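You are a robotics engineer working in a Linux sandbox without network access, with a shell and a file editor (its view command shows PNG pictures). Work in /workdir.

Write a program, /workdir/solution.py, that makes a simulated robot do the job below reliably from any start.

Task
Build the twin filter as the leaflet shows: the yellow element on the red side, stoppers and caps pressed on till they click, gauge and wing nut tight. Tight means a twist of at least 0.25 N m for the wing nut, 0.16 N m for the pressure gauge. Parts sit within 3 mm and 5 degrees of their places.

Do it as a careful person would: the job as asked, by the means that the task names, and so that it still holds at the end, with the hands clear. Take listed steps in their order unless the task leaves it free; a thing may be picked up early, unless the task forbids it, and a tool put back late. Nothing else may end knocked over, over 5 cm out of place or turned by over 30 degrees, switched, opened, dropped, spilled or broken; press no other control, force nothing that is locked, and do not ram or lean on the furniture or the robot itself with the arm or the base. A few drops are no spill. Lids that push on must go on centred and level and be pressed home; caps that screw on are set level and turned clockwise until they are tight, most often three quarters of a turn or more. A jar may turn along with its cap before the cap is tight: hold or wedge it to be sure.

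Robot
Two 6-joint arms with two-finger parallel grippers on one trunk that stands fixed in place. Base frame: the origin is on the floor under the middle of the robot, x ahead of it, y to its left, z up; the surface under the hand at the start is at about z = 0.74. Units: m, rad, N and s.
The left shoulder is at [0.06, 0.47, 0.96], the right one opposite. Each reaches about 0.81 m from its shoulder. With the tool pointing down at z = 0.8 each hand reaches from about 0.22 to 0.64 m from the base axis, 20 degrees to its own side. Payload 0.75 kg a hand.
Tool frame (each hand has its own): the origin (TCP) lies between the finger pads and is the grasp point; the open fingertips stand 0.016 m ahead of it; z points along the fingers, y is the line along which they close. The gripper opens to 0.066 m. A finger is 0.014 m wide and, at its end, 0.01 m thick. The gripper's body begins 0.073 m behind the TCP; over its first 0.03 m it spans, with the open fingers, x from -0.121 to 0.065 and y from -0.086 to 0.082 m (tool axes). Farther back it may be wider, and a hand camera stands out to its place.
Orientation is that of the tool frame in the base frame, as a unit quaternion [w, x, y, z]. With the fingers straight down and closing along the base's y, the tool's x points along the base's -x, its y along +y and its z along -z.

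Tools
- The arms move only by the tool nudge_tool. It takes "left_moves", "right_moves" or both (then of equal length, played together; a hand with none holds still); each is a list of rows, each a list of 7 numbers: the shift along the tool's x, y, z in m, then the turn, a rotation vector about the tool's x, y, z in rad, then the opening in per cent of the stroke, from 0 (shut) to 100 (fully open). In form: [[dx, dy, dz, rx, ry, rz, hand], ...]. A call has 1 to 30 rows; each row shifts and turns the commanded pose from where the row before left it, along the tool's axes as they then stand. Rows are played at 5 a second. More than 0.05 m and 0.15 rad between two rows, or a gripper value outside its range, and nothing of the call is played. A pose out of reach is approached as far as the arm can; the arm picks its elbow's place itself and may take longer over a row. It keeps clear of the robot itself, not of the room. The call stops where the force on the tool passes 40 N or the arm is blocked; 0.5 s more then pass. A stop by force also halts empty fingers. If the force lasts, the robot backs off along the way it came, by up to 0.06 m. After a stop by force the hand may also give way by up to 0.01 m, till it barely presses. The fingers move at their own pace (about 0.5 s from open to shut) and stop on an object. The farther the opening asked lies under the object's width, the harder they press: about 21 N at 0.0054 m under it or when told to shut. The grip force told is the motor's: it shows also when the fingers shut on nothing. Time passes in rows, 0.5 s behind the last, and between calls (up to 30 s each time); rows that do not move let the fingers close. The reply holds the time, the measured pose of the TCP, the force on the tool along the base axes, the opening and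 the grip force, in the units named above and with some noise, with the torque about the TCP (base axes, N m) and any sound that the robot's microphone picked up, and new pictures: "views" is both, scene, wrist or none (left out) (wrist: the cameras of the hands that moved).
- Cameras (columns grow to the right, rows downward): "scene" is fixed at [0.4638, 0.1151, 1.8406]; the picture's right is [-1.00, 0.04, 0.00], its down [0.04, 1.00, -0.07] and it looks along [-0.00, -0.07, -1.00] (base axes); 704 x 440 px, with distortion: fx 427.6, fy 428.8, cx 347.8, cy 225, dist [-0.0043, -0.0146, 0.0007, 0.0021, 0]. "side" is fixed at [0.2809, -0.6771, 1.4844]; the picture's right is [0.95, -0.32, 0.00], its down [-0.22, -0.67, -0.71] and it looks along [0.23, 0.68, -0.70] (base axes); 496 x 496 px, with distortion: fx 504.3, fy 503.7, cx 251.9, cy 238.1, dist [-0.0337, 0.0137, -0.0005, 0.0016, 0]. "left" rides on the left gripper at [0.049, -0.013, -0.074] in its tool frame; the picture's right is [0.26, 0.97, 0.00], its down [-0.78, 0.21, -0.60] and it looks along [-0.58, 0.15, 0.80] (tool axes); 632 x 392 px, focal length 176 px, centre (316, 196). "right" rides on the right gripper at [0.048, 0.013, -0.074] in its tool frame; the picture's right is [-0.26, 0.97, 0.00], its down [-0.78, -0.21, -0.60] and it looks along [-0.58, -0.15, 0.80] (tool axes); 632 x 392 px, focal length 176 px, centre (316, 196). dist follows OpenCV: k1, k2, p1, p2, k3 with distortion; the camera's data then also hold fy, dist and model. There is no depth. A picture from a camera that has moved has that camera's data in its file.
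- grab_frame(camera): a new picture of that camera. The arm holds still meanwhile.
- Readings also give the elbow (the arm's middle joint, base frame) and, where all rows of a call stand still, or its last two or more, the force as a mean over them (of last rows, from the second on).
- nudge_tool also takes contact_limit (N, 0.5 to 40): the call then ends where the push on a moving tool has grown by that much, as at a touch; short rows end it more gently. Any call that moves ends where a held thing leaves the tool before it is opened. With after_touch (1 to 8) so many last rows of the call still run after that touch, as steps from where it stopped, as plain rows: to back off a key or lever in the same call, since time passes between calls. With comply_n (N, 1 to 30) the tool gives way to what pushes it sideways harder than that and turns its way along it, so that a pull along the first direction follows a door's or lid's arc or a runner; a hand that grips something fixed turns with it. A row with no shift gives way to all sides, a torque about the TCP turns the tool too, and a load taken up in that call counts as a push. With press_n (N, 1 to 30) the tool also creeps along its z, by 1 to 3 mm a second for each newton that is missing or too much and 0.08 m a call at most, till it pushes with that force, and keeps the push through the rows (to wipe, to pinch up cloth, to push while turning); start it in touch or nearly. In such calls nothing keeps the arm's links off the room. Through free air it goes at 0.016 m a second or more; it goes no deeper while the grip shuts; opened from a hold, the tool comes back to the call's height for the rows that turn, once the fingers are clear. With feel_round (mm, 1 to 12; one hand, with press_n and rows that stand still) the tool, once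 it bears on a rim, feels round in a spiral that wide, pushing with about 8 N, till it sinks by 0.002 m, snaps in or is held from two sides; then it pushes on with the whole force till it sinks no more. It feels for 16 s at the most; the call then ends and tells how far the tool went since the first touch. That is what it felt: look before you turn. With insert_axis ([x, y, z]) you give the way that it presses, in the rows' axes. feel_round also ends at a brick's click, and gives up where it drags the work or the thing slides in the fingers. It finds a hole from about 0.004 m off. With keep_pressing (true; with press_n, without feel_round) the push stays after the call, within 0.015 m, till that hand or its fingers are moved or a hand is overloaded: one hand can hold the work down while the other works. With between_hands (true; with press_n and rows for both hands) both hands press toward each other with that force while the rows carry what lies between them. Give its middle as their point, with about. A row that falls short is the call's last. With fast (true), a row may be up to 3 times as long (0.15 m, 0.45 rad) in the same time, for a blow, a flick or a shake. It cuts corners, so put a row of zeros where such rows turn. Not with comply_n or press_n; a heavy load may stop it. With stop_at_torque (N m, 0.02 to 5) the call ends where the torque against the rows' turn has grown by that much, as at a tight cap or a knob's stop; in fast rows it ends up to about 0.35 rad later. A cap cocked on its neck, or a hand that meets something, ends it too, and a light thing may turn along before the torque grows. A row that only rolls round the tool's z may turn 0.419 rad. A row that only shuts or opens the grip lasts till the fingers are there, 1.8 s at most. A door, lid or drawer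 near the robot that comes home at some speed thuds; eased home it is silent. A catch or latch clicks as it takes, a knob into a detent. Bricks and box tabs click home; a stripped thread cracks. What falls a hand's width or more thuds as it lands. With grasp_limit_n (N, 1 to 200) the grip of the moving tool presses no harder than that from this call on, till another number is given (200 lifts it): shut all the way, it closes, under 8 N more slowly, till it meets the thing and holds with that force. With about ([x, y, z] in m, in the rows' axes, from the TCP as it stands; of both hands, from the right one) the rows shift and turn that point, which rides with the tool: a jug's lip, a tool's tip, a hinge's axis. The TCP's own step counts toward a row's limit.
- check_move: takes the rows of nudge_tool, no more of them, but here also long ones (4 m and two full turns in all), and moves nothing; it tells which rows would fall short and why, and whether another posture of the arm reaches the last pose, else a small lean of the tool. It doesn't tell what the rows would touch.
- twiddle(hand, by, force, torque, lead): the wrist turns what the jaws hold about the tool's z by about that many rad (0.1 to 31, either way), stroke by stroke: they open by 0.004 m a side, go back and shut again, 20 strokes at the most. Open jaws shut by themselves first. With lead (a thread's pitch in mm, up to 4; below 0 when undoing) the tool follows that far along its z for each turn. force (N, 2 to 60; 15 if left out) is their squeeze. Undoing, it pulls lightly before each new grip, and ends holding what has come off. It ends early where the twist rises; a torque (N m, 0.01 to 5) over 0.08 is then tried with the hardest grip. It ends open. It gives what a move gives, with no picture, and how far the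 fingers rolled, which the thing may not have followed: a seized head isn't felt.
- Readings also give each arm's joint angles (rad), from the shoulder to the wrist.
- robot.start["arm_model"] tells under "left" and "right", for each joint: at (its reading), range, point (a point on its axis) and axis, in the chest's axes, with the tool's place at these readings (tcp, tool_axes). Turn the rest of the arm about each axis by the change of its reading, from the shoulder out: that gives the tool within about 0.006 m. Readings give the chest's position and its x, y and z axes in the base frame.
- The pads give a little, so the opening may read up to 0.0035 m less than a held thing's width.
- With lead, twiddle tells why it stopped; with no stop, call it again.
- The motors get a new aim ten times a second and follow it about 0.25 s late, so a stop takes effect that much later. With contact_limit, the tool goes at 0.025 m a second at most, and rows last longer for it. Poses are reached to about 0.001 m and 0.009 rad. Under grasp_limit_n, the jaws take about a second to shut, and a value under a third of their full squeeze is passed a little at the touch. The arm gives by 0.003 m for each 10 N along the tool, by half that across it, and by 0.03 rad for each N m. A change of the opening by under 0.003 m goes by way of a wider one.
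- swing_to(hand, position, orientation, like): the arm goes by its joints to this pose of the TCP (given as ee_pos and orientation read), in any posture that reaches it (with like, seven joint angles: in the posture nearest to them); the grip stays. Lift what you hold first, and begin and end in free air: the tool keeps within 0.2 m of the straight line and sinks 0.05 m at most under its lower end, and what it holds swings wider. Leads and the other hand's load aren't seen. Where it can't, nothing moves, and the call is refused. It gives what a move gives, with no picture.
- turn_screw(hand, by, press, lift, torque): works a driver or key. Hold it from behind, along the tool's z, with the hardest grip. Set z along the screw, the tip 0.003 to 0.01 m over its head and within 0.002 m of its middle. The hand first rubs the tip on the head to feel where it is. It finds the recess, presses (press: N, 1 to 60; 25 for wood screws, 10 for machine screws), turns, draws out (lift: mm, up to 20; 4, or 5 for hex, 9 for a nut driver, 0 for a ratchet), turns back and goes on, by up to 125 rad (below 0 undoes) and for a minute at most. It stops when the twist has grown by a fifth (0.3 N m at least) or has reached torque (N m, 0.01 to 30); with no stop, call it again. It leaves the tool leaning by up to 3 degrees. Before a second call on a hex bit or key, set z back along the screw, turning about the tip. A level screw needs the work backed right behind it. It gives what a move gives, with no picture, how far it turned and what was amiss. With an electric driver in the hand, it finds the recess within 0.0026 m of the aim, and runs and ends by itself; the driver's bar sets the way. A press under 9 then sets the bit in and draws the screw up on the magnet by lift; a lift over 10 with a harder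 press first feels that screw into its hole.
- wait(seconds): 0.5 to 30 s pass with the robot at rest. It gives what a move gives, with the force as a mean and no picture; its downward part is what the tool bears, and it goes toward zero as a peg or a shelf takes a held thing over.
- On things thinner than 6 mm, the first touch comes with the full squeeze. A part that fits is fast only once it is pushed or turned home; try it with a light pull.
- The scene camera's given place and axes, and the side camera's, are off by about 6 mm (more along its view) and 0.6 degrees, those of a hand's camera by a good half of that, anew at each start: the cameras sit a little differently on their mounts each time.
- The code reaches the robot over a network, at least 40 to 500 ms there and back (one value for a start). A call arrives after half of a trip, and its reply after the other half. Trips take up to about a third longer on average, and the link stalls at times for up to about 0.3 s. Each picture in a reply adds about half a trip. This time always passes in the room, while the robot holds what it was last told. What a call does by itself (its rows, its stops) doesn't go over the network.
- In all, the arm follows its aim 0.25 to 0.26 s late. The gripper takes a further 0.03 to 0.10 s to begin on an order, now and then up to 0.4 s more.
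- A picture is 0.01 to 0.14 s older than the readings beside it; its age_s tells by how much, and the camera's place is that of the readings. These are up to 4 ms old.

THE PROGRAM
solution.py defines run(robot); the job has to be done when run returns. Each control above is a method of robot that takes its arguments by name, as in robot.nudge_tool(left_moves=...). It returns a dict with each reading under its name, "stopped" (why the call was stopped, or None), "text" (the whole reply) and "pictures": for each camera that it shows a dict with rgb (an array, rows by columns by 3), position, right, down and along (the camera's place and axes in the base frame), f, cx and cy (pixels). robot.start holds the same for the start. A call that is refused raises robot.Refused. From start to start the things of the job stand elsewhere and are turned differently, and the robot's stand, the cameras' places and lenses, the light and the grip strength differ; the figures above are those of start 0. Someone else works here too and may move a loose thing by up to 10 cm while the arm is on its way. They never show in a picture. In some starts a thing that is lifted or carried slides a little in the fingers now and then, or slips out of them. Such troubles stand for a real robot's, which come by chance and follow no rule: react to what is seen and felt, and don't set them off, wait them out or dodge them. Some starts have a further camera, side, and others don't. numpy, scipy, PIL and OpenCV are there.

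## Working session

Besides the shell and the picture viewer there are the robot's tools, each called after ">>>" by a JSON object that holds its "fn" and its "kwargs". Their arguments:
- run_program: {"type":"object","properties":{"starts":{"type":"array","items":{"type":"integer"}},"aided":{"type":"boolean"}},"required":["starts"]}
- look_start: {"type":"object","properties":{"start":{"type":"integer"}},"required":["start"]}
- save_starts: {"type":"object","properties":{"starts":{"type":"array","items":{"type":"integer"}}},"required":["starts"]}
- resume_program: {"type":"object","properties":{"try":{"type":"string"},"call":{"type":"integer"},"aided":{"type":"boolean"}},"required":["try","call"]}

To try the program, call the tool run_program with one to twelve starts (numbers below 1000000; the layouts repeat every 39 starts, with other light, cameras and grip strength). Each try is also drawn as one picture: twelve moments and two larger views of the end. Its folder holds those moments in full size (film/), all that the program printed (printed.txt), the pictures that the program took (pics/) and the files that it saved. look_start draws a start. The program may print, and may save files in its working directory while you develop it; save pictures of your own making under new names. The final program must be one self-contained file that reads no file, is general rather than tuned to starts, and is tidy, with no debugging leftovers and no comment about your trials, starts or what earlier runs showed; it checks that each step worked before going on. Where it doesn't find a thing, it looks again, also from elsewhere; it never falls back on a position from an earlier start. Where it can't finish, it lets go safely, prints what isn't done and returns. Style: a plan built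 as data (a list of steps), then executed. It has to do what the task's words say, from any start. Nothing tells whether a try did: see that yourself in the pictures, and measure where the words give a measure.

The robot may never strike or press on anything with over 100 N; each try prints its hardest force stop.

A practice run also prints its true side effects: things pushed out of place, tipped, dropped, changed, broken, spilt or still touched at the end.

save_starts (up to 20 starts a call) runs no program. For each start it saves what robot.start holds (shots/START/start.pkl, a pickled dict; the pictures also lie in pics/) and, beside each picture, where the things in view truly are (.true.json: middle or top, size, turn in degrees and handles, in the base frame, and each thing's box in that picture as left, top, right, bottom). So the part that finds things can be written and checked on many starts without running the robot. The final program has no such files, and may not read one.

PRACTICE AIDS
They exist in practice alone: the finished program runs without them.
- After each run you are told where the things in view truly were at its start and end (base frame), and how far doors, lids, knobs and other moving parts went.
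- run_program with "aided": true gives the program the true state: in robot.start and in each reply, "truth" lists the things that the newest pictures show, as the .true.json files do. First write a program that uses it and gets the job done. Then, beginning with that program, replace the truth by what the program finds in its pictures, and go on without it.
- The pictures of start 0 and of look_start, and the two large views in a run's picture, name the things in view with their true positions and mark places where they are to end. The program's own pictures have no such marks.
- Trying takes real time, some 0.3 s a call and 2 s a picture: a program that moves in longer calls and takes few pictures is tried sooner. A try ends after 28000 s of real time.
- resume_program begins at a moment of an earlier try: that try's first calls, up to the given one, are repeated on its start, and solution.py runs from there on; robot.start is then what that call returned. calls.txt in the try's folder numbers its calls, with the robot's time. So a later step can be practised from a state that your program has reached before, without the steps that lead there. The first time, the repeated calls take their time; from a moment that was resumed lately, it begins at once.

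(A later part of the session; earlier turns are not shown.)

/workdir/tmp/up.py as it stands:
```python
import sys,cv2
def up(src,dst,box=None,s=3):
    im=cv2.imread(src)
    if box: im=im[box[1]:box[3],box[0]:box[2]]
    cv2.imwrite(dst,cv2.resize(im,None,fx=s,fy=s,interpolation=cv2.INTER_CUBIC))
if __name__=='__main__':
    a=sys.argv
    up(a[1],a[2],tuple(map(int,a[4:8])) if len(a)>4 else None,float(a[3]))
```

```bash
cd /workdir; python3 - <<'E'
import json,pickle
import numpy as np
from collections import defaultdict
D=defaultdict(list)
for i in range(39):
    th=json.load(open(f'shots/{i}/pics/000_scene.true.json'))['things']
    for t in th: D[t['name']].append((i,t))
for k,v in D.items():
    c=np.array([t['centre'] for i,t in v])
    print(k,len(v),set(tuple(t['size']) for i,t in v),'x',c[:,0].min(),c[:,0].max(),'y',c[:,1].min(),c[:,1].max())
    print('   odd:',[(i,t['foot_top_z'],t['tilt']) for i,t in v if t['foot_top_z'][0]>0.741 or t['tilt']>0])
for i in range(40):
    P=pickle.load(open(f'shots/{i}/start.pkl','rb'))['pictures']
    print(i,P['side']['position'],P['side']['f'],P['side']['rgb'].shape,P['left'].keys() if i==0 else '')
E
which gcc g++ cc; python3 -m pip list 2>/dev/null
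```

```text
filter base 39 {(0.244, 0.14, 0.184)} x 0.325 0.47 y -0.166 0.15
   odd: []
seal ring 78 {(0.054, 0.054, 0.005)} x 0.227 0.645 y -0.125 0.535
   odd: [(0, [0.749, 0.754], 0), (4, [0.74, 0.755], 11), (5, [0.738, 0.758], 11), (5, [0.738, 0.758], 13), (9, [0.738, 0.758], 12), (10, [0.738, 0.758], 12), (10, [0.739, 0.769], 25), (14, [0.736, 0.768], 21), (15, [0.758, 0.763], 0), (15, [0.758, 0.763], 0), (16, [0.739, 0.757], 12), (18, [0.748, 0.765], 11), (25, [0.739, 0.757], 12), (27, [0.758, 0.763], 0), (28, [0.739, 0.757], 11), (30, [0.739, 0.757], 11), (32, [0.749, 0.754], 0), (33, [0.748, 0.765], 11), (36, [0.738, 0.757], 11), (38, [0.749, 0.764], 10)]
yellow filter element 39 {(0.034, 0.034, 0.075)} x 0.222 0.63 y -0.19 0.479
   odd: []
polished tube 78 {(0.05, 0.05, 0.115)} x 0.243 0.689 y -0.391 0.348
   odd: []
tube lid 78 {(0.054, 0.054, 0.03)} x 0.251 0.711 y -0.599 0.081
   odd: []
white filter element 39 {(0.034, 0.034, 0.075)} x 0.254 0.646 y -0.084 0.443
   odd: []
blue yoke 39 {(0.15, 0.026, 0.012)} x 0.231 0.625 y -0.528 0.027
   odd: [(0, [0.74, 0.774], 8), (1, [0.74, 0.763], 4), (2, [0.749, 0.782], 16), (3, [0.74, 0.761], 7), (4, [0.745, 0.776], 20), (7, [0.749, 0.761], 0), (9, [0.74, 0.774], 8), (10, [0.74, 0.783], 12), (11, [0.741, 0.786], 13), (12, [0.749, 0.761], 0), (13, [0.749, 0.761], 0), (14, [0.746, 0.779], 12), (19, [0.743, 0.771], 13), (20, [0.759, 0.771], 0), (21, [0.749, 0.761], 0), (22, [0.759, 0.771], 0), (23, [0.748, 0.775], 13), (24, [0.74, 0.766], 90), (25, [0.74, 0.773], 8), (26, [0.74, 0.766], 5), (29, [0.749, 0.761], 0), (30, [0.749, 0.77], 23), (32, [0.74, 0.767], 6), (33, [0.74, 0.761], 3), (35, [0.759, 0.771], 0), (36, [0.759, 0.771], 0), (37, [0.74, 0.78], 11)]
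green stopper 78 {(0.032, 0.032, 0.027)} x 0.212 0.674 y -0.145 0.543
   odd: [(1, [0.749, 0.776], 0), (2, [0.731, 0.777], 46), (3, [0.749, 0.776], 0), (4, [0.746, 0.78], 11), (7, [0.749, 0.776], 0), (12, [0.731, 0.777], 46), (13, [0.749, 0.776], 0), (19, [0.749, 0.776], 0), (22, [0.749, 0.776], 0), (24, [0.747, 0.779], 7), (25, [0.749, 0.776], 0), (27, [0.749, 0.776], 0), (30, [0.747, 0.78], 9), (36, [0.749, 0.776], 0)]
red port cap 39 {(0.024, 0.024, 0.018)} x 0.236 0.661 y -0.574 0.24
   odd: []
blue port cap 39 {(0.024, 0.024, 0.018)} x 0.216 0.724 y -0.543 0.075
   odd: [(18, [0.738, 0.766], 90), (37, [0.74, 0.758], 1)]
wing nut 39 {(0.048, 0.018, 0.027)} x 0.22 0.627 y -0.573 0.051
   odd: [(0, [0.749, 0.776], 0), (1, [0.749, 0.776], 0), (3, [0.749, 0.776], 0), (4, [0.749, 0.776], 0), (6, [0.749, 0.776], 0), (7, [0.749, 0.776], 0), (18, [0.749, 0.776], 0), (20, [0.749, 0.776], 0), (21, [0.749, 0.776], 0), (29, [0.734, 0.764], 90), (32, [0.74, 0.768], 1), (37, [0.734, 0.777], 20)]
pressure gauge 39 {(0.04, 0.04, 0.035)} x 0.228 0.645 y -0.455 0.082
   odd: [(5, [0.749, 0.784], 0), (12, [0.749, 0.784], 0), (15, [0.749, 0.784], 0), (16, [0.749, 0.784], 0), (18, [0.749, 0.784], 0), (24, [0.749, 0.784], 0), (25, [0.749, 0.784], 0), (28, [0.749, 0.784], 0), (36, [0.749, 0.784], 0), (38, [0.749, 0.784], 0)]
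0 [ 0.2809 -0.6771  1.4844] 504.3 (496, 496, 3) dict_keys(['position', 'right', 'down', 'along', 'f', 'cx', 'cy', 'age_s', 'rgb'])
1 [0.1068 0.9036 1.3729] 487.1 (496, 496, 3) 
2 [ 0.9678 -0.2226  1.5763] 451.0 (496, 496, 3) 
3 [ 0.3822 -0.8432  1.4087] 447.4 (496, 496, 3) 
4 [ 0.8008 -0.5499  1.5492] 443.3 (496, 496, 3) 
5 [0.2211 0.8014 1.4354] 506.5 (496, 496, 3) 
6 [1.104  0.41   1.9539] 604.9 (496, 496, 3) 
7 [ 0.1761 -0.5695  1.6972] 438.5 (496, 496, 3) 
8 [-0.2209  0.77    2.2844] 664.6 (496, 496, 3) 
9 [ 0.0284 -1.1653  1.6115] 664.6 (496, 496, 3) 
10 [-0.5998 -1.3303  2.3009] 664.6 (496, 496, 3) 
11 [ 0.1571 -0.9953  1.6445] 664.6 (496, 496, 3) 
12 [0.0997 0.8097 1.41  ] 559.9 (496, 496, 3) 
13 [1.0779 0.066  1.4785] 438.9 (496, 496, 3) 
14 [ 0.7718 -0.3601  1.6578] 434.1 (496, 496, 3) 
15 [-0.4128 -1.3526  1.7282] 664.6 (496, 496, 3) 
16 [ 0.02   -0.6692  1.9515] 661.9 (496, 496, 3) 
17 [ 1.0432 -0.3448  1.519 ] 488.1 (496, 496, 3) 
18 [ 1.1187 -0.1808  1.5419] 438.1 (496, 496, 3) 
19 [-0.2235  0.942   2.197 ] 664.6 (496, 496, 3) 
20 [0.9448 0.5337 1.5128] 488.9 (496, 496, 3) 
21 [0.8968 0.4045 1.6082] 484.6 (496, 496, 3) 
22 [ 0.2245 -0.7305  1.4756] 521.7 (496, 496, 3) 
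23 [0.1041 1.0704 1.6097] 613.1 (496, 496, 3) 
24 [0.1521 0.3485 1.6782] 509.7 (496, 496, 3) 
25 [0.2102 0.716  1.4796] 493.3 (496, 496, 3) 
26 [0.0068 1.0255 1.6865] 664.6 (496, 496, 3) 
27 [0.0096 1.0305 1.5407] 664.6 (496, 496, 3) 
28 [ 1.1238 -0.4114  1.532 ] 488.6 (496, 496, 3) 
29 [ 1.0176 -0.2751  1.527 ] 462.8 (496, 496, 3) 
30 [ 0.3103 -0.8944  1.4443] 519.0 (496, 496, 3) 
31 [-0.0818  0.5475  1.8929] 659.9 (496, 496, 3) 
32 [ 0.9286 -0.3915  1.6043] 480.0 (496, 496, 3) 
33 [-0.0194  0.837   1.3912] 563.6 (496, 496, 3) 
34 [-0.3614  0.7485  2.2579] 664.6 (496, 496, 3) 
35 [ 0.1903 -0.8854  1.7736] 664.6 (496, 496, 3) 
36 [ 0.8358 -0.3812  1.588 ] 430.9 (496, 496, 3) 
37 [0.9546 0.5527 1.8803] 664.6 (496, 496, 3) 
38 [ 0.1713 -0.705   1.4186] 532.6 (496, 496, 3) 
39 [0.1186 0.9675 1.6993] 664.6 (496, 496, 3) which: no gcc in (/usr/local/sbin:/usr/local/bin:/usr/sbin:/usr/bin:/sbin:/bin)
which: no g++ in (/usr/local/sbin:/usr/local/bin:/usr/sbin:/usr/bin:/sbin:/bin)
which: no cc in (/usr/local/sbin:/usr/local/bin:/usr/sbin:/usr/bin:/sbin:/bin)
```

```bash
cd /workdir; python3 tmp/up.py shots/7/pics/000_scene.png tmp/a.png 6 280 0 490 165; python3 tmp/up.py shots/2/pics/000_scene.png tmp/b.png 6 140 0 400 130; python3 - <<'E'
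import cv2,numpy as np
ims=[cv2.resize(cv2.imread(f'shots/{i}/pics/000_side.png'),(400,400),interpolation=cv2.INTER_AREA) for i in range(1,13)]
cv2.imwrite('tmp/c.png',np.vstack([np.hstack(ims[r*4:r*4+4]) for r in range(3)]))
E
```

```text
(no output)
```

View /workdir/tmp/a.png

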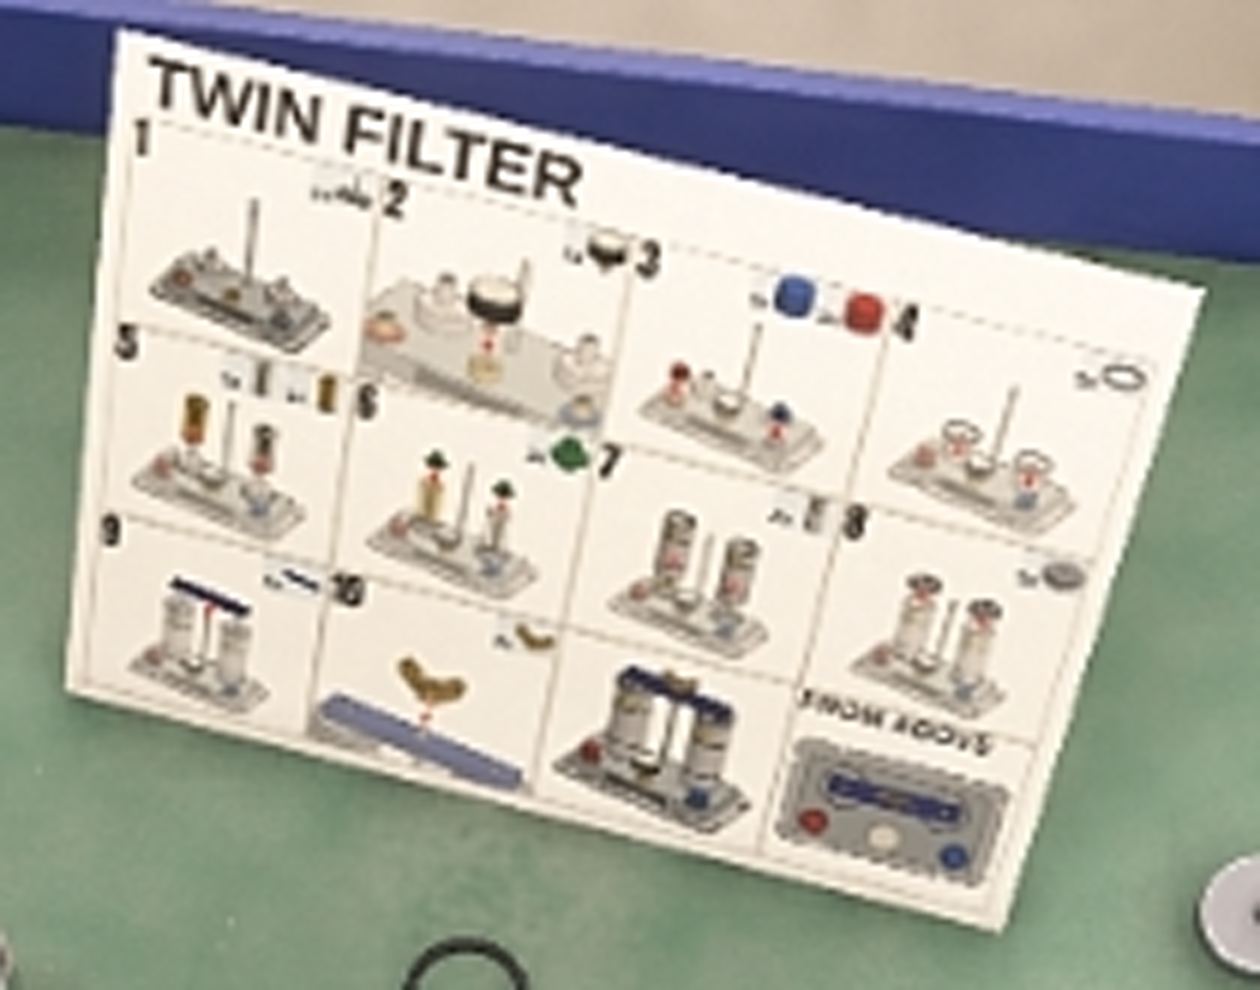

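View /workdir/tmp/c.png

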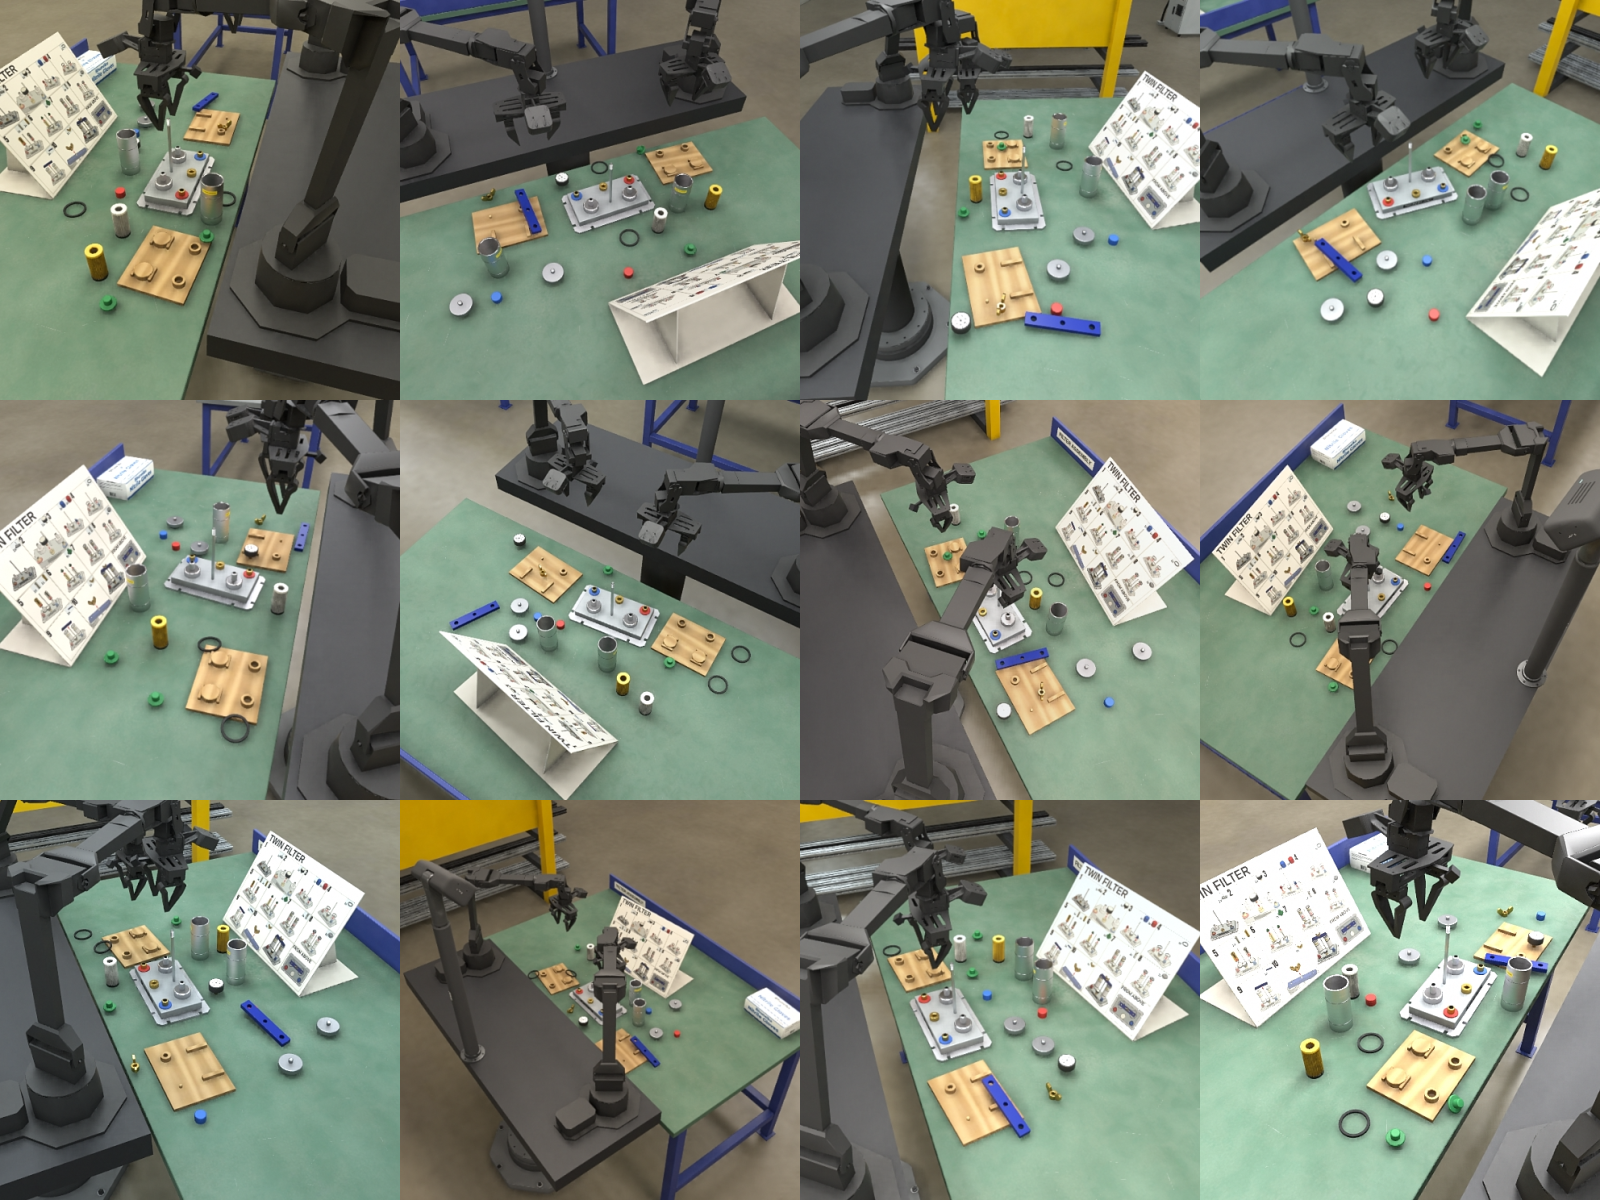

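```bash
cd /workdir; cat > solution.py <<'E'
import numpy as np, pickle, os, time
from scipy.spatial.transform import Rotation as Rot
def q2R(q): return Rot.from_quat([q[1],q[2],q[3],q[0]]).as_matrix()
def Rdown(yaw,pitch=0):
    return Rot.from_euler('z',yaw,degrees=True).as_matrix()@np.diag([-1.,1,-1])@Rot.from_euler('y',pitch,degrees=True).as_matrix()
def run(robot):
    s=robot.start
    print(os.getcwd(), os.listdir('.'), os.path.exists('/workdir/tmp'), os.cpu_count())
    print([k for k in s]); print(s.get('arm_model')); print([a for a in dir(robot) if not a.startswith('_')])
    log=[s]
    cmd={h:[np.array(s[h+'_ee_pos']),q2R(s[h+'_orientation'])] for h in('left','right')}
    def go(h,p,R,op=100,views='wrist',**k):
        p0,R0=cmd[h]; p=np.array(p,float)
        rv=Rot.from_matrix(R0.T@R).as_rotvec()
        n=int(max(1,np.ceil(np.linalg.norm(p-p0)/.03),np.ceil(np.linalg.norm(rv)/.12)))
        rows=[];Rc=R0
        for i in range(n):
            rows.append(list(Rc.T@(p-p0)/n)+list(rv/n)+[op]); Rc=Rc@Rot.from_rotvec(rv/n).as_matrix()
        rows+=[[0]*6+[op]]*2
        t=time.time()
        r=robot.nudge_tool(**{h+'_moves':[[float(x) for x in a] for a in rows]},views=views,**k)
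        cmd[h]=[p,R]
        print(h,'t',r['t'],'err mm',np.round((np.array(r[h+'_ee_pos'])-p)*1e3,1),'deg',np.round(np.degrees(Rot.from_matrix(q2R(r[h+'_orientation'])@R.T).as_rotvec()),2),'F',r[h+'_contact_force'],r['stopped'],round(time.time()-t,2))
        log.append(r); return r
    b=[t for t in s['truth'] if t['name']=='filter base'][0]
    c=np.array(b['centre']);c[2]=0
    go('left',[.25,.5,1.05],Rdown(0),views='none')
    r=go('right',c+[-.02,0,1.0],Rdown(0),views='both'); print(r['text']); print(r.keys())
    go('right',c+[-.05,-.06,.96],Rdown(0))
    go('right',c+[-.05,-.06,.90],Rdown(0))
    go('right',c+[-.05,-.06,.85],Rdown(0))
    for d in [.001,.002,.003,.004,.005,.004,.003,.002,.001,0]:
        go('right',c+[-.05+d,-.06,.85],Rdown(0),views='none')
    for d in [.001,.002,.003,.004,.005,.004,.003,.002,.001,0]:
        go('right',c+[-.05,-.06,.85+d],Rdown(0),views='none')
    go('right',c+[-.05,-.06,.85],Rdown(0),op=50)
    go('right',c+[-.05,-.06,.85],Rdown(0),op=0)
    go('right',c+[-.05,-.06,.97],Rdown(0))
    go('right',c+[-.05,-.06,.97],Rdown(60))
    go('right',c+[-.05,-.06,.97],Rdown(120))
    go('right',c+[.05,-.1,.97],Rdown(60))
    go('right',[.35,-.5,1.05],Rdown(0),views='both')
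    pickle.dump(log,open('log.pkl','wb'))
E
```

```text
(no output)
```

>>> {"fn": "run_program", "kwargs": {"starts": [3], "aided": true}}

```text
start 3: the program ran to its end; ended at 57 s after 32 calls; force stops 0; side effects: none; picture: runs/003_start3/film.png
truly, at the start (base frame, m): filter base middle [0.47, -0.05, 0.832], turned -90.0 degrees; seal ring middle [0.452, 0.331, 0.742], turned -91.0 degrees; yellow filter element middle [0.358, -0.036, 0.777], turned -119.0 degrees; polished tube middle [0.642, 0.246, 0.797], turned 69.0 degrees; tube lid middle [0.545, -0.316, 0.755], turned 77.0 degrees; seal ring middle [0.645, 0.119, 0.742], turned 116.0 degrees; white filter element middle [0.549, 0.322, 0.777], turned -102.0 degrees; polished tube middle [0.687, -0.024, 0.797], turned 87.0 degrees; tube lid middle [0.629, -0.21, 0.755], turned 22.0 degrees; blue yoke middle [0.528, -0.451, 0.751], turned 169.0 degrees; green stopper middle [0.446, 0.217, 0.762], turned 96.0 degrees; red port cap middle [0.523, -0.416, 0.749], turned 74.0 degrees; green stopper middle [0.324, -0.104, 0.753], turned -152.0 degrees; blue port cap middle [0.701, -0.226, 0.749], turned 133.0 degrees; wing nut middle [0.408, -0.409, 0.762], turned 70.0 degrees; pressure gauge middle [0.327, -0.446, 0.757], turned -98.0 degrees
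truly, at the end (base frame, m): filter base middle [0.47, -0.05, 0.832], turned -90.0 degrees; seal ring middle [0.452, 0.331, 0.742], turned -91.0 degrees; yellow filter element middle [0.358, -0.036, 0.777], turned -119.0 degrees; polished tube middle [0.642, 0.246, 0.797], turned 69.0 degrees; tube lid middle [0.545, -0.316, 0.755], turned 77.0 degrees; seal ring middle [0.645, 0.119, 0.742], turned 116.0 degrees; white filter element middle [0.549, 0.322, 0.777], turned -102.0 degrees; polished tube middle [0.687, -0.024, 0.797], turned 87.0 degrees; tube lid middle [0.629, -0.21, 0.755], turned 22.0 degrees; blue yoke middle [0.528, -0.451, 0.751], turned 169.0 degrees; green stopper middle [0.446, 0.217, 0.762], turned 96.0 degrees; red port cap middle [0.523, -0.416, 0.749], turned 74.0 degrees; green stopper middle [0.324, -0.104, 0.753], turned -152.0 degrees; blue port cap middle [0.701, -0.226, 0.749], turned 133.0 degrees; wing nut middle [0.408, -0.409, 0.762], turned 70.0 degrees; pressure gauge middle [0.327, -0.446, 0.757], turned -98.0 degrees
 mm [-17.8 -14.3  11.6] deg [ 0.   -0.11  0.  ] F [-5.2, -5.2, 0.4] None 1.25
right t 14.4 err mm [-18.7 -14.3  11.1] deg [ 0.   -0.11  0.  ] F [-5.0, -5.5, 1.2] None 0.9
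right t 15.6 err mm [-18.  -14.2  12.1] deg [ 0.   -0.11  0.11] F [-6.8, -7.0, 0.2] None 0.88
right t 16.9 err mm [-19.1 -13.9  11.9] deg [ 0.   -0.11  0.11] F [-7.8, -6.5, 0.4] None 1.0
right t 18.2 err mm [-17.9 -14.9  12.4] deg [ 0.   -0.11  0.11] F [-6.9, -7.3, -0.2] None 1.03
right t 19.5 err mm [-16.7 -14.8  12.5] deg [ 0.   -0.11  0.11] F [-3.4, -2.8, 1.7] None 1.63
right t 20.7 err mm [-15.7 -14.8  12.4] deg [ 0.   -0.11  0.11] F [-3.2, -3.2, 0.7] None 0.98
right t 23.1 err mm [-15.9 -14.5  12.8] deg [-0.34  0.34  0.11] F [-4.5, -5.3, -1.6] None 1.62
right t 24.3 err mm [-16.  -13.9  12.5] deg [-0.34  0.34  0.11] F [1.1, -0.1, 0.4] None 1.05
right t 25.6 err mm [-15.5 -13.4  12.4] deg [-0.34  0.34  0.11] F [2.5, 2.9, 1.0] None 1.54
right t 26.9 err mm [-16.3 -13.8  11.7] deg [-0.34  0.34  0.11] F [2.2, 3.1, 0.8] None 0.93
right t 28.1 err mm [-16.4 -13.8  10.7] deg [-0.34  0.34  0.11] F [1.4, 1.9, -1.0] None 0.9
right t 29.4 err mm [-16.4 -13.8   9.7] deg [-0.34  0.34  0.11] F [0.8, 0.8, -1.5] None 0.87
right t 30.7 err mm [-16.7 -14.    8.9] deg [-0.46  0.34  0.11] F [0.9, 0.8, -1.1] None 1.74
right t 32.0 err mm [-15.8 -14.5   7.3] deg [-0.46  0.69  0.11] F [-1.4, -1.2, -2.8] None 1.08
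right t 33.3 err mm [-15.7 -14.4   8.5] deg [-0.46  0.57  0.11] F [0.4, -0.9, -0.6] None 1.1
right t 34.5 err mm [-15.7 -14.3   9.7] deg [-0.46  0.57  0.11] F [-0.1, -0.5, -0.2] None 1.08
right t 35.8 err mm [-15.6 -14.2  10.8] deg [-0.46  0.57  0.23] F [-0.2, 0.0, 0.4] None 1.59
right t 37.1 err mm [-16.3 -14.4  13.6] deg [-0.23  0.23  0.11] F [3.4, 3.0, 0.9] None 0.94
right t 38.4 err mm [-16.3 -14.5  14.5] deg [-0.23  0.23  0.11] F [2.3, 3.3, 1.2] None 0.95
right t 40.0 err mm [-16.4 -14.5  14.4] deg [-0.34  0.34  0.23] F [0.7, 0.6, -0.2] None 2.09
right t 41.6 err mm [-16.5 -14.5  14.3] deg [-0.34  0.34  0.23] F [0.7, 1.1, 0.1] None 2.43
right t 43.6 err mm [-17.3 -14.3  -1.8] deg [-1.49  1.49  0.23] F [0.0, 0.8, -4.3] None 2.56
right t 46.6 err mm [-16.5 -12.5   2.5] deg [-1.06  1.37  0.16] F [3.4, 3.5, -1.1] None 2.8
right t 49.5 err mm [-16.3 -14.5   1.1] deg [-1.1   1.3  -0.16] F [4.2, 5.2, -0.2] None 3.53
right t 52.5 err mm [-17.2 -13.4  17.7] deg [ 0.06 -0.1   0.51] F [-12.7, -9.0, -5.1] None 2.57
right t 56.5 err mm [-10.8 -15.6  10.1] deg [1.03 0.57 0.  ] F [6.4, -0.5, 1.7] None 6.09
```

```bash
cd /workdir; ls -R runs | head -70; head -c 7000 runs/003_start3/printed.txt; head -c 1500 runs/003_start3/calls.txt
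```

```text
runs:
003_start3

runs/003_start3:
calls.txt
film
film.png
log.pkl
pics
printed.txt
solution.py

runs/003_start3/film:
00_0s.png
01_6s.png
02_12s.png
03_18s.png
04_24s.png
05_29s.png
06_35s.png
07_40s.png
08_47s.png
09_53s.png
10_56s.png
11_57s.png

runs/003_start3/pics:
000_left.json
000_left.png
000_right.json
000_right.png
000_scene.json
000_scene.png
000_side.json
000_side.png
002_right.json
002_right.png
002_scene.json
002_scene.png
003_right.json
003_right.png
004_right.json
004_right.png
005_right.json
005_right.png
031_right.json
031_right.png
033_right.json
033_right.png
034_right.json
034_right.png
035_right.json
035_right.png
037_right.json
037_right.png
038_right.json
038_right.png
040_right.json
040_right.png
040_scene.json
040_scene.png
/workdir/runs/003_start3 ['.link', 'solution.py', 'printed.txt', 'pics'] True 2
['stopped', 'text', 't', 'left_ee_pos', 'left_orientation', 'left_contact_force', 'left_ft_torque', 'left_opening', 'left_grasp_force', 'left_joint angles', 'left_elbow', 'right_ee_pos', 'right_orientation', 'right_contact_force', 'right_ft_torque', 'right_opening', 'right_grasp_force', 'right_joint angles', 'right_elbow', 'chest position', 'chest axes', 'truth', 'pictures', 'arm_model']
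{'left': {'at': [0.95278, 0.51574, 0.0, 1.05715, 0.0, 1.58336, 0.95051], 'range': [[-3.05433, 3.05433], [-1.81514, 1.22173], [0.0, 0.0], [0.03491, 3.10669], [-3.05433, 3.05433], [-1.8326, 2.19911], [-3.05433, 3.05433]], 'point': [[0.06, 0.47, -0.0481], [0.06, 0.47, 0.0], [0.06, 0.47, 0.0], [0.1757, 0.3072, 0.2316], [0.2916, 0.1442, 0.2312], [0.3496, 0.0627, 0.231], [0.3487, 0.0639, 0.1262]], 'axis': [[0.0, 0.0, -1.0], [0.815, 0.5794, 0.0], [0.0, 0.0, 0.0], [0.815, 0.5794, 0.0], [-0.5794, 0.815, 0.0021], [0.815, 0.5794, -0.0001], [0.0086, -0.012, 0.9999]], 'slides': [False, False, False, False, False, False, False], 'tcp': [0.3479, 0.0651, 0.0312], 'tool_axes': [[-1.0, 0.0014, 0.0079], [0.0015, 0.9999, 0.012], [-0.0078, 0.012, -0.9999]]}, 'right': {'at': [0.86429, 0.03508, 0.0, 1.43763, -0.00175, 1.67761, 0.86219], 'range': [[-3.05433, 3.05433], [-1.81514, 1.22173], [0.0, 0.0], [0.03491, 3.10669], [-3.05433, 3.05433], [-1.8326, 2.19911], [-3.05433, 3.05433]], 'point': [[0.06, -0.47, -0.048], [0.06, -0.47, 0.0], [0.06, -0.47, 0.0], [0.1055, -0.4167, 0.2977], [0.2347, -0.2653, 0.3173], [0.2993, -0.1896, 0.3271], [0.2988, -0.1904, 0.2224]], 'axis': [[0.0, 0.0, 1.0], [-0.7606, 0.6492, 0.0], [0.0, 0.0, 0.0], [-0.7606, 0.6492, 0.0], [0.6461, 0.757, 0.098], [-0.7605, 0.6493, -0.0018], [-0.0043, -0.0078, -1.0]], 'slides': [False, False, False, False, False, False, False], 'tcp': [0.2985, -0.1912, 0.1274], 'tool_axes': [[-1.0, -0.0011, 0.0035], [-0.0011, 1.0, -0.0078], [-0.0035, -0.0078, -1.0]]}}
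['Refused', 'start']
left t 4.1 err mm [-0.1  0.1 -2.6] deg [-1.26  0.    0.11] F [5.3, 0.7, 2.4] None 3.74
right t 6.5 err mm [-18.6 -14.9  13. ] deg [ 0.23 -0.11  0.  ] F [-2.4, -3.9, -0.2] None 3.61
t: 6.5
left_ee_pos: [0.2495, 0.5, 1.0471]
left_orientation: [-0.001, -0.001, 1.0, -0.011]
left_contact_force: [5.0, 0.0, 2.4]
left_ft_torque: [0.05, 0.04, 0.03]
left_opening: 0.0662
left_grasp_force: 0.0
left_joint angles: [-0.178, -0.552, 0.0, 2.121, 0.021, 1.58, -0.176]
left_elbow: [-0.0442, 0.4514, 1.2471]
right_ee_pos: [0.4314, -0.0649, 1.013]
right_orientation: [0.001, 0.0, 1.0, 0.002]
right_contact_force: [-2.4, -3.9, -0.2]
right_ft_torque: [0.18, -0.15, -0.04]
right_opening: 0.0661
right_grasp_force: 0.0
right_joint angles: [0.829, 0.922, 0.0, 0.244, 0.0, 1.976, 0.827]
right_elbow: [0.2469, -0.2666, 1.0949]
right hand out of reach, approached as far as the arm can: row 8 (row 8: the arm is stretched; short by 0.025 m and 0.0 rad)
right joints allow a turn about the tool's z of: [2.094, -3.84]
chest position: [-0.0003, 0.0004, 0.9596]
chest axes: [[1.0, 0.0, 0.0], [0.0, 1.0, 0.0], [0.0, 0.0, 1.0]]
dict_keys(['stopped', 'text', 't', 'left_ee_pos', 'left_orientation', 'left_contact_force', 'left_ft_torque', 'left_opening', 'left_grasp_force', 'left_joint angles', 'left_elbow', 'right_ee_pos', 'right_orientation', 'right_contact_force', 'right_ft_torque', 'right_opening', 'right_grasp_force', 'right_joint angles', 'right_elbow', 'right hand out of reach, approached as far as the arm can', "right joints allow a turn about the tool's z of", 'chest position', 'chest axes', 'truth', 'pictures'])
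right t 8.6 err mm [-16.4 -14.3  -7.6] deg [-1.37  1.37  0.11] F [8.9, 9.2, 1.8] None 1.98
right t 10.2 err mm [-17.4 -14.2  13.6] deg [ 0.11 -0.23  0.  ] F [1.7, 1.2, 3.5] None 1.71
right t 11.8 err mm [-16.2 -14.   14.8] deg [ 0.23 -0.34  0.  ] F [0.8, 1.5, 3.3] None 1.64
right t 13.1 err mm [-17.8 -14.3  11.6] deg [ 0.   -0.11  0.  ] F [-5.2, -5.2, 0.4] None 1.25
right t 14.4 err mm [-18.7 -14.3  11.1] deg [ 0.   -0.11  0.  ] F [-5.0, -5.5, 1.2] None 0.9
right t 15.6 err mm [-18.  -14.2  12.1] deg [ 0.   -0.11  0.11] F [-6.8, -7.0, 0.2] None 0.88
right t 16.9 err mm [-19.1 -13.9  11.9] deg [ 0.   -0.11  0.11] F [-7.8, -6.5, 0.4] None 1.0
right t 18.2 err mm [-17.9 -14.9  12.4] deg [ 0.   -0.11  0.11] F [-6.9, -7.3, -0.2] None 1.03
right t 19.5 err mm [-16.7 -14.8  12.5] deg [ 0.   -0.11  0.11] F [-3.4, -2.8, 1.7] None 1.63
right t 20.7 err mm [-15.7 -14.8  12.4] deg [ 0.   -0.11  0.11] F [-3.2, -3.2, 0.7] None 0.98
right t 23.1 err mm [-15.9 -14.5  12.8] deg [-0.34  0.34  0.11] F [-4.5, -5.3, -1.6] None 1.62
right t 24.3 err mm [-16.  -13.9  12.5] deg [-0.34  0.34  0.11] F [1.1, -0.1, 0.4] None 1.05
right t 25.6 err mm [-15.5 -13.4  12.4] deg [-0.34  0.34  0.11] F [2.5, 2.9, 1.0] None 1.54
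right t 26.9 err mm [-16.3 -13.8  11.7] deg [-0.34  0.34  0.11] F [2.2, 3.1, 0.8] None 0.93
right t 28.1 err mm [-16.4 -13.8  10.7] deg [-0.34  0.34  0.11] F [1.4, 1.9, -1.0] None 0.9
right t 29.4 err mm [-16.4 -13.8   9.7] deg [-0.34  0.34  0.11] F [0.8, 0.8, -1.5] None 0.87
right t 30.7 err mm [-16.7 -14.    8.9] deg [-0.46  0.34  0.11] F [0.9, 0.8, -1.1] None 1.74
right t 32.0 err mm [-15.8 -14.5   7.3] deg [-0.46  0.69  0.11] F [-1.4, -1.2, -2.8] None 1.08
right t 33.3 err mm [-15.7 -14.4   8.5] deg [-0.46  0.57  0.11] F [0.4, -0.9, -0.6] None 1.1
right t 34.5 err mm [-15.7 -14.3   9.7] deg [-0.46  0.57  0.11] F [-0.1, -0.5, -0.2] None 1.08
right t 35.8 err mm [-15.6 -14.2  10.8] deg [-0.46  0.57  0.23] F [-0.2, 0.0, 0.4] None 1.59
right t 37.1 err mm [-16.3 -14.4  13.6] deg [-0.23  0.23  0.11] F [3.4, 3.0, 0.9] None 0.94
right t 38.4 err mm [-16.3 -14.5  14.5] deg [-0.23  0.23  0.11] F [2.3, 3.3, 1.2] None 0.95
right t 40.0 err mm [-16.4 -14.5  14.4] deg [-0.34  0.34  0.23] F [0.7, 0.6, -0.2] None 2.09
right t 41.6 err mm [-16.5 -14.5  14.3] deg [-0.34  0.34  0.23] F [0.7, 1.1, 0.1] None 2.43
right t 43.6 err mm [-17.3 -14.3  -1.8] deg [-1.49  1.49  0.23] F [0.0, 0.8, -4.3] None 2.56
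right t 46.6 err mm [-16.5 -12.5   2.5] deg [-1.06  1.37  0.16] F [3.4, 3.5, -1.1] None 2.8
right t 49.5 err mm [-16.3 -14.5   1.1] deg [-1.1   1.3  -0.16] F [4.2, 5.2, -0.2] None 3.53
right t 52.5 err mm [-17.2 -13.4  17.7] deg [ 0.06 -0.1   0.51] F [-12.7, -9.0, -5.1] None 2.57
right t 56.5 err mm [-10.8 -15.6  10.1] deg [1.03 0.57 0.  ] F [6.4, -0.5, 1.7] None 6.09
1 4.1 s nudge_tool
2 6.5 s nudge_tool
3 8.6 s nudge_tool
4 10.2 s nudge_tool
5 11.8 s nudge_tool
6 13.1 s nudge_tool
7 14.4 s nudge_tool
8 15.6 s nudge_tool
9 16.9 s nudge_tool
10 18.2 s nudge_tool
11 19.5 s nudge_tool
12 20.7 s nudge_tool
13 23.1 s nudge_tool
14 24.3 s nudge_tool
15 25.6 s nudge_tool
16 26.9 s nudge_tool
17 28.1 s nudge_tool
18 29.4 s nudge_tool
19 30.7 s nudge_tool
20 32.0 s nudge_tool
21 33.3 s nudge_tool
22 34.5 s nudge_tool
23 35.8 s nudge_tool
24 37.1 s nudge_tool
25 38.4 s nudge_tool
26 40.0 s nudge_tool
27 41.6 s nudge_tool
28 43.6 s nudge_tool
29 46.6 s nudge_tool
30 49.5 s nudge_tool
31 52.5 s nudge_tool
32 56.5 s nudge_tool
```

```bash
cd /workdir; python3 - <<'E'
import cv2,numpy as np
n=['002','003','004','005','031','033']
ims=[cv2.resize(cv2.imread(f'runs/003_start3/pics/{i}_right.png'),None,fx=1.4,fy=1.4,interpolation=cv2.INTER_CUBIC) for i in n]
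cv2.imwrite('tmp/c.png',np.vstack([np.hstack(ims[r*2:r*2+2]) for r in range(3)]))
E
```

```text
(no output)
```

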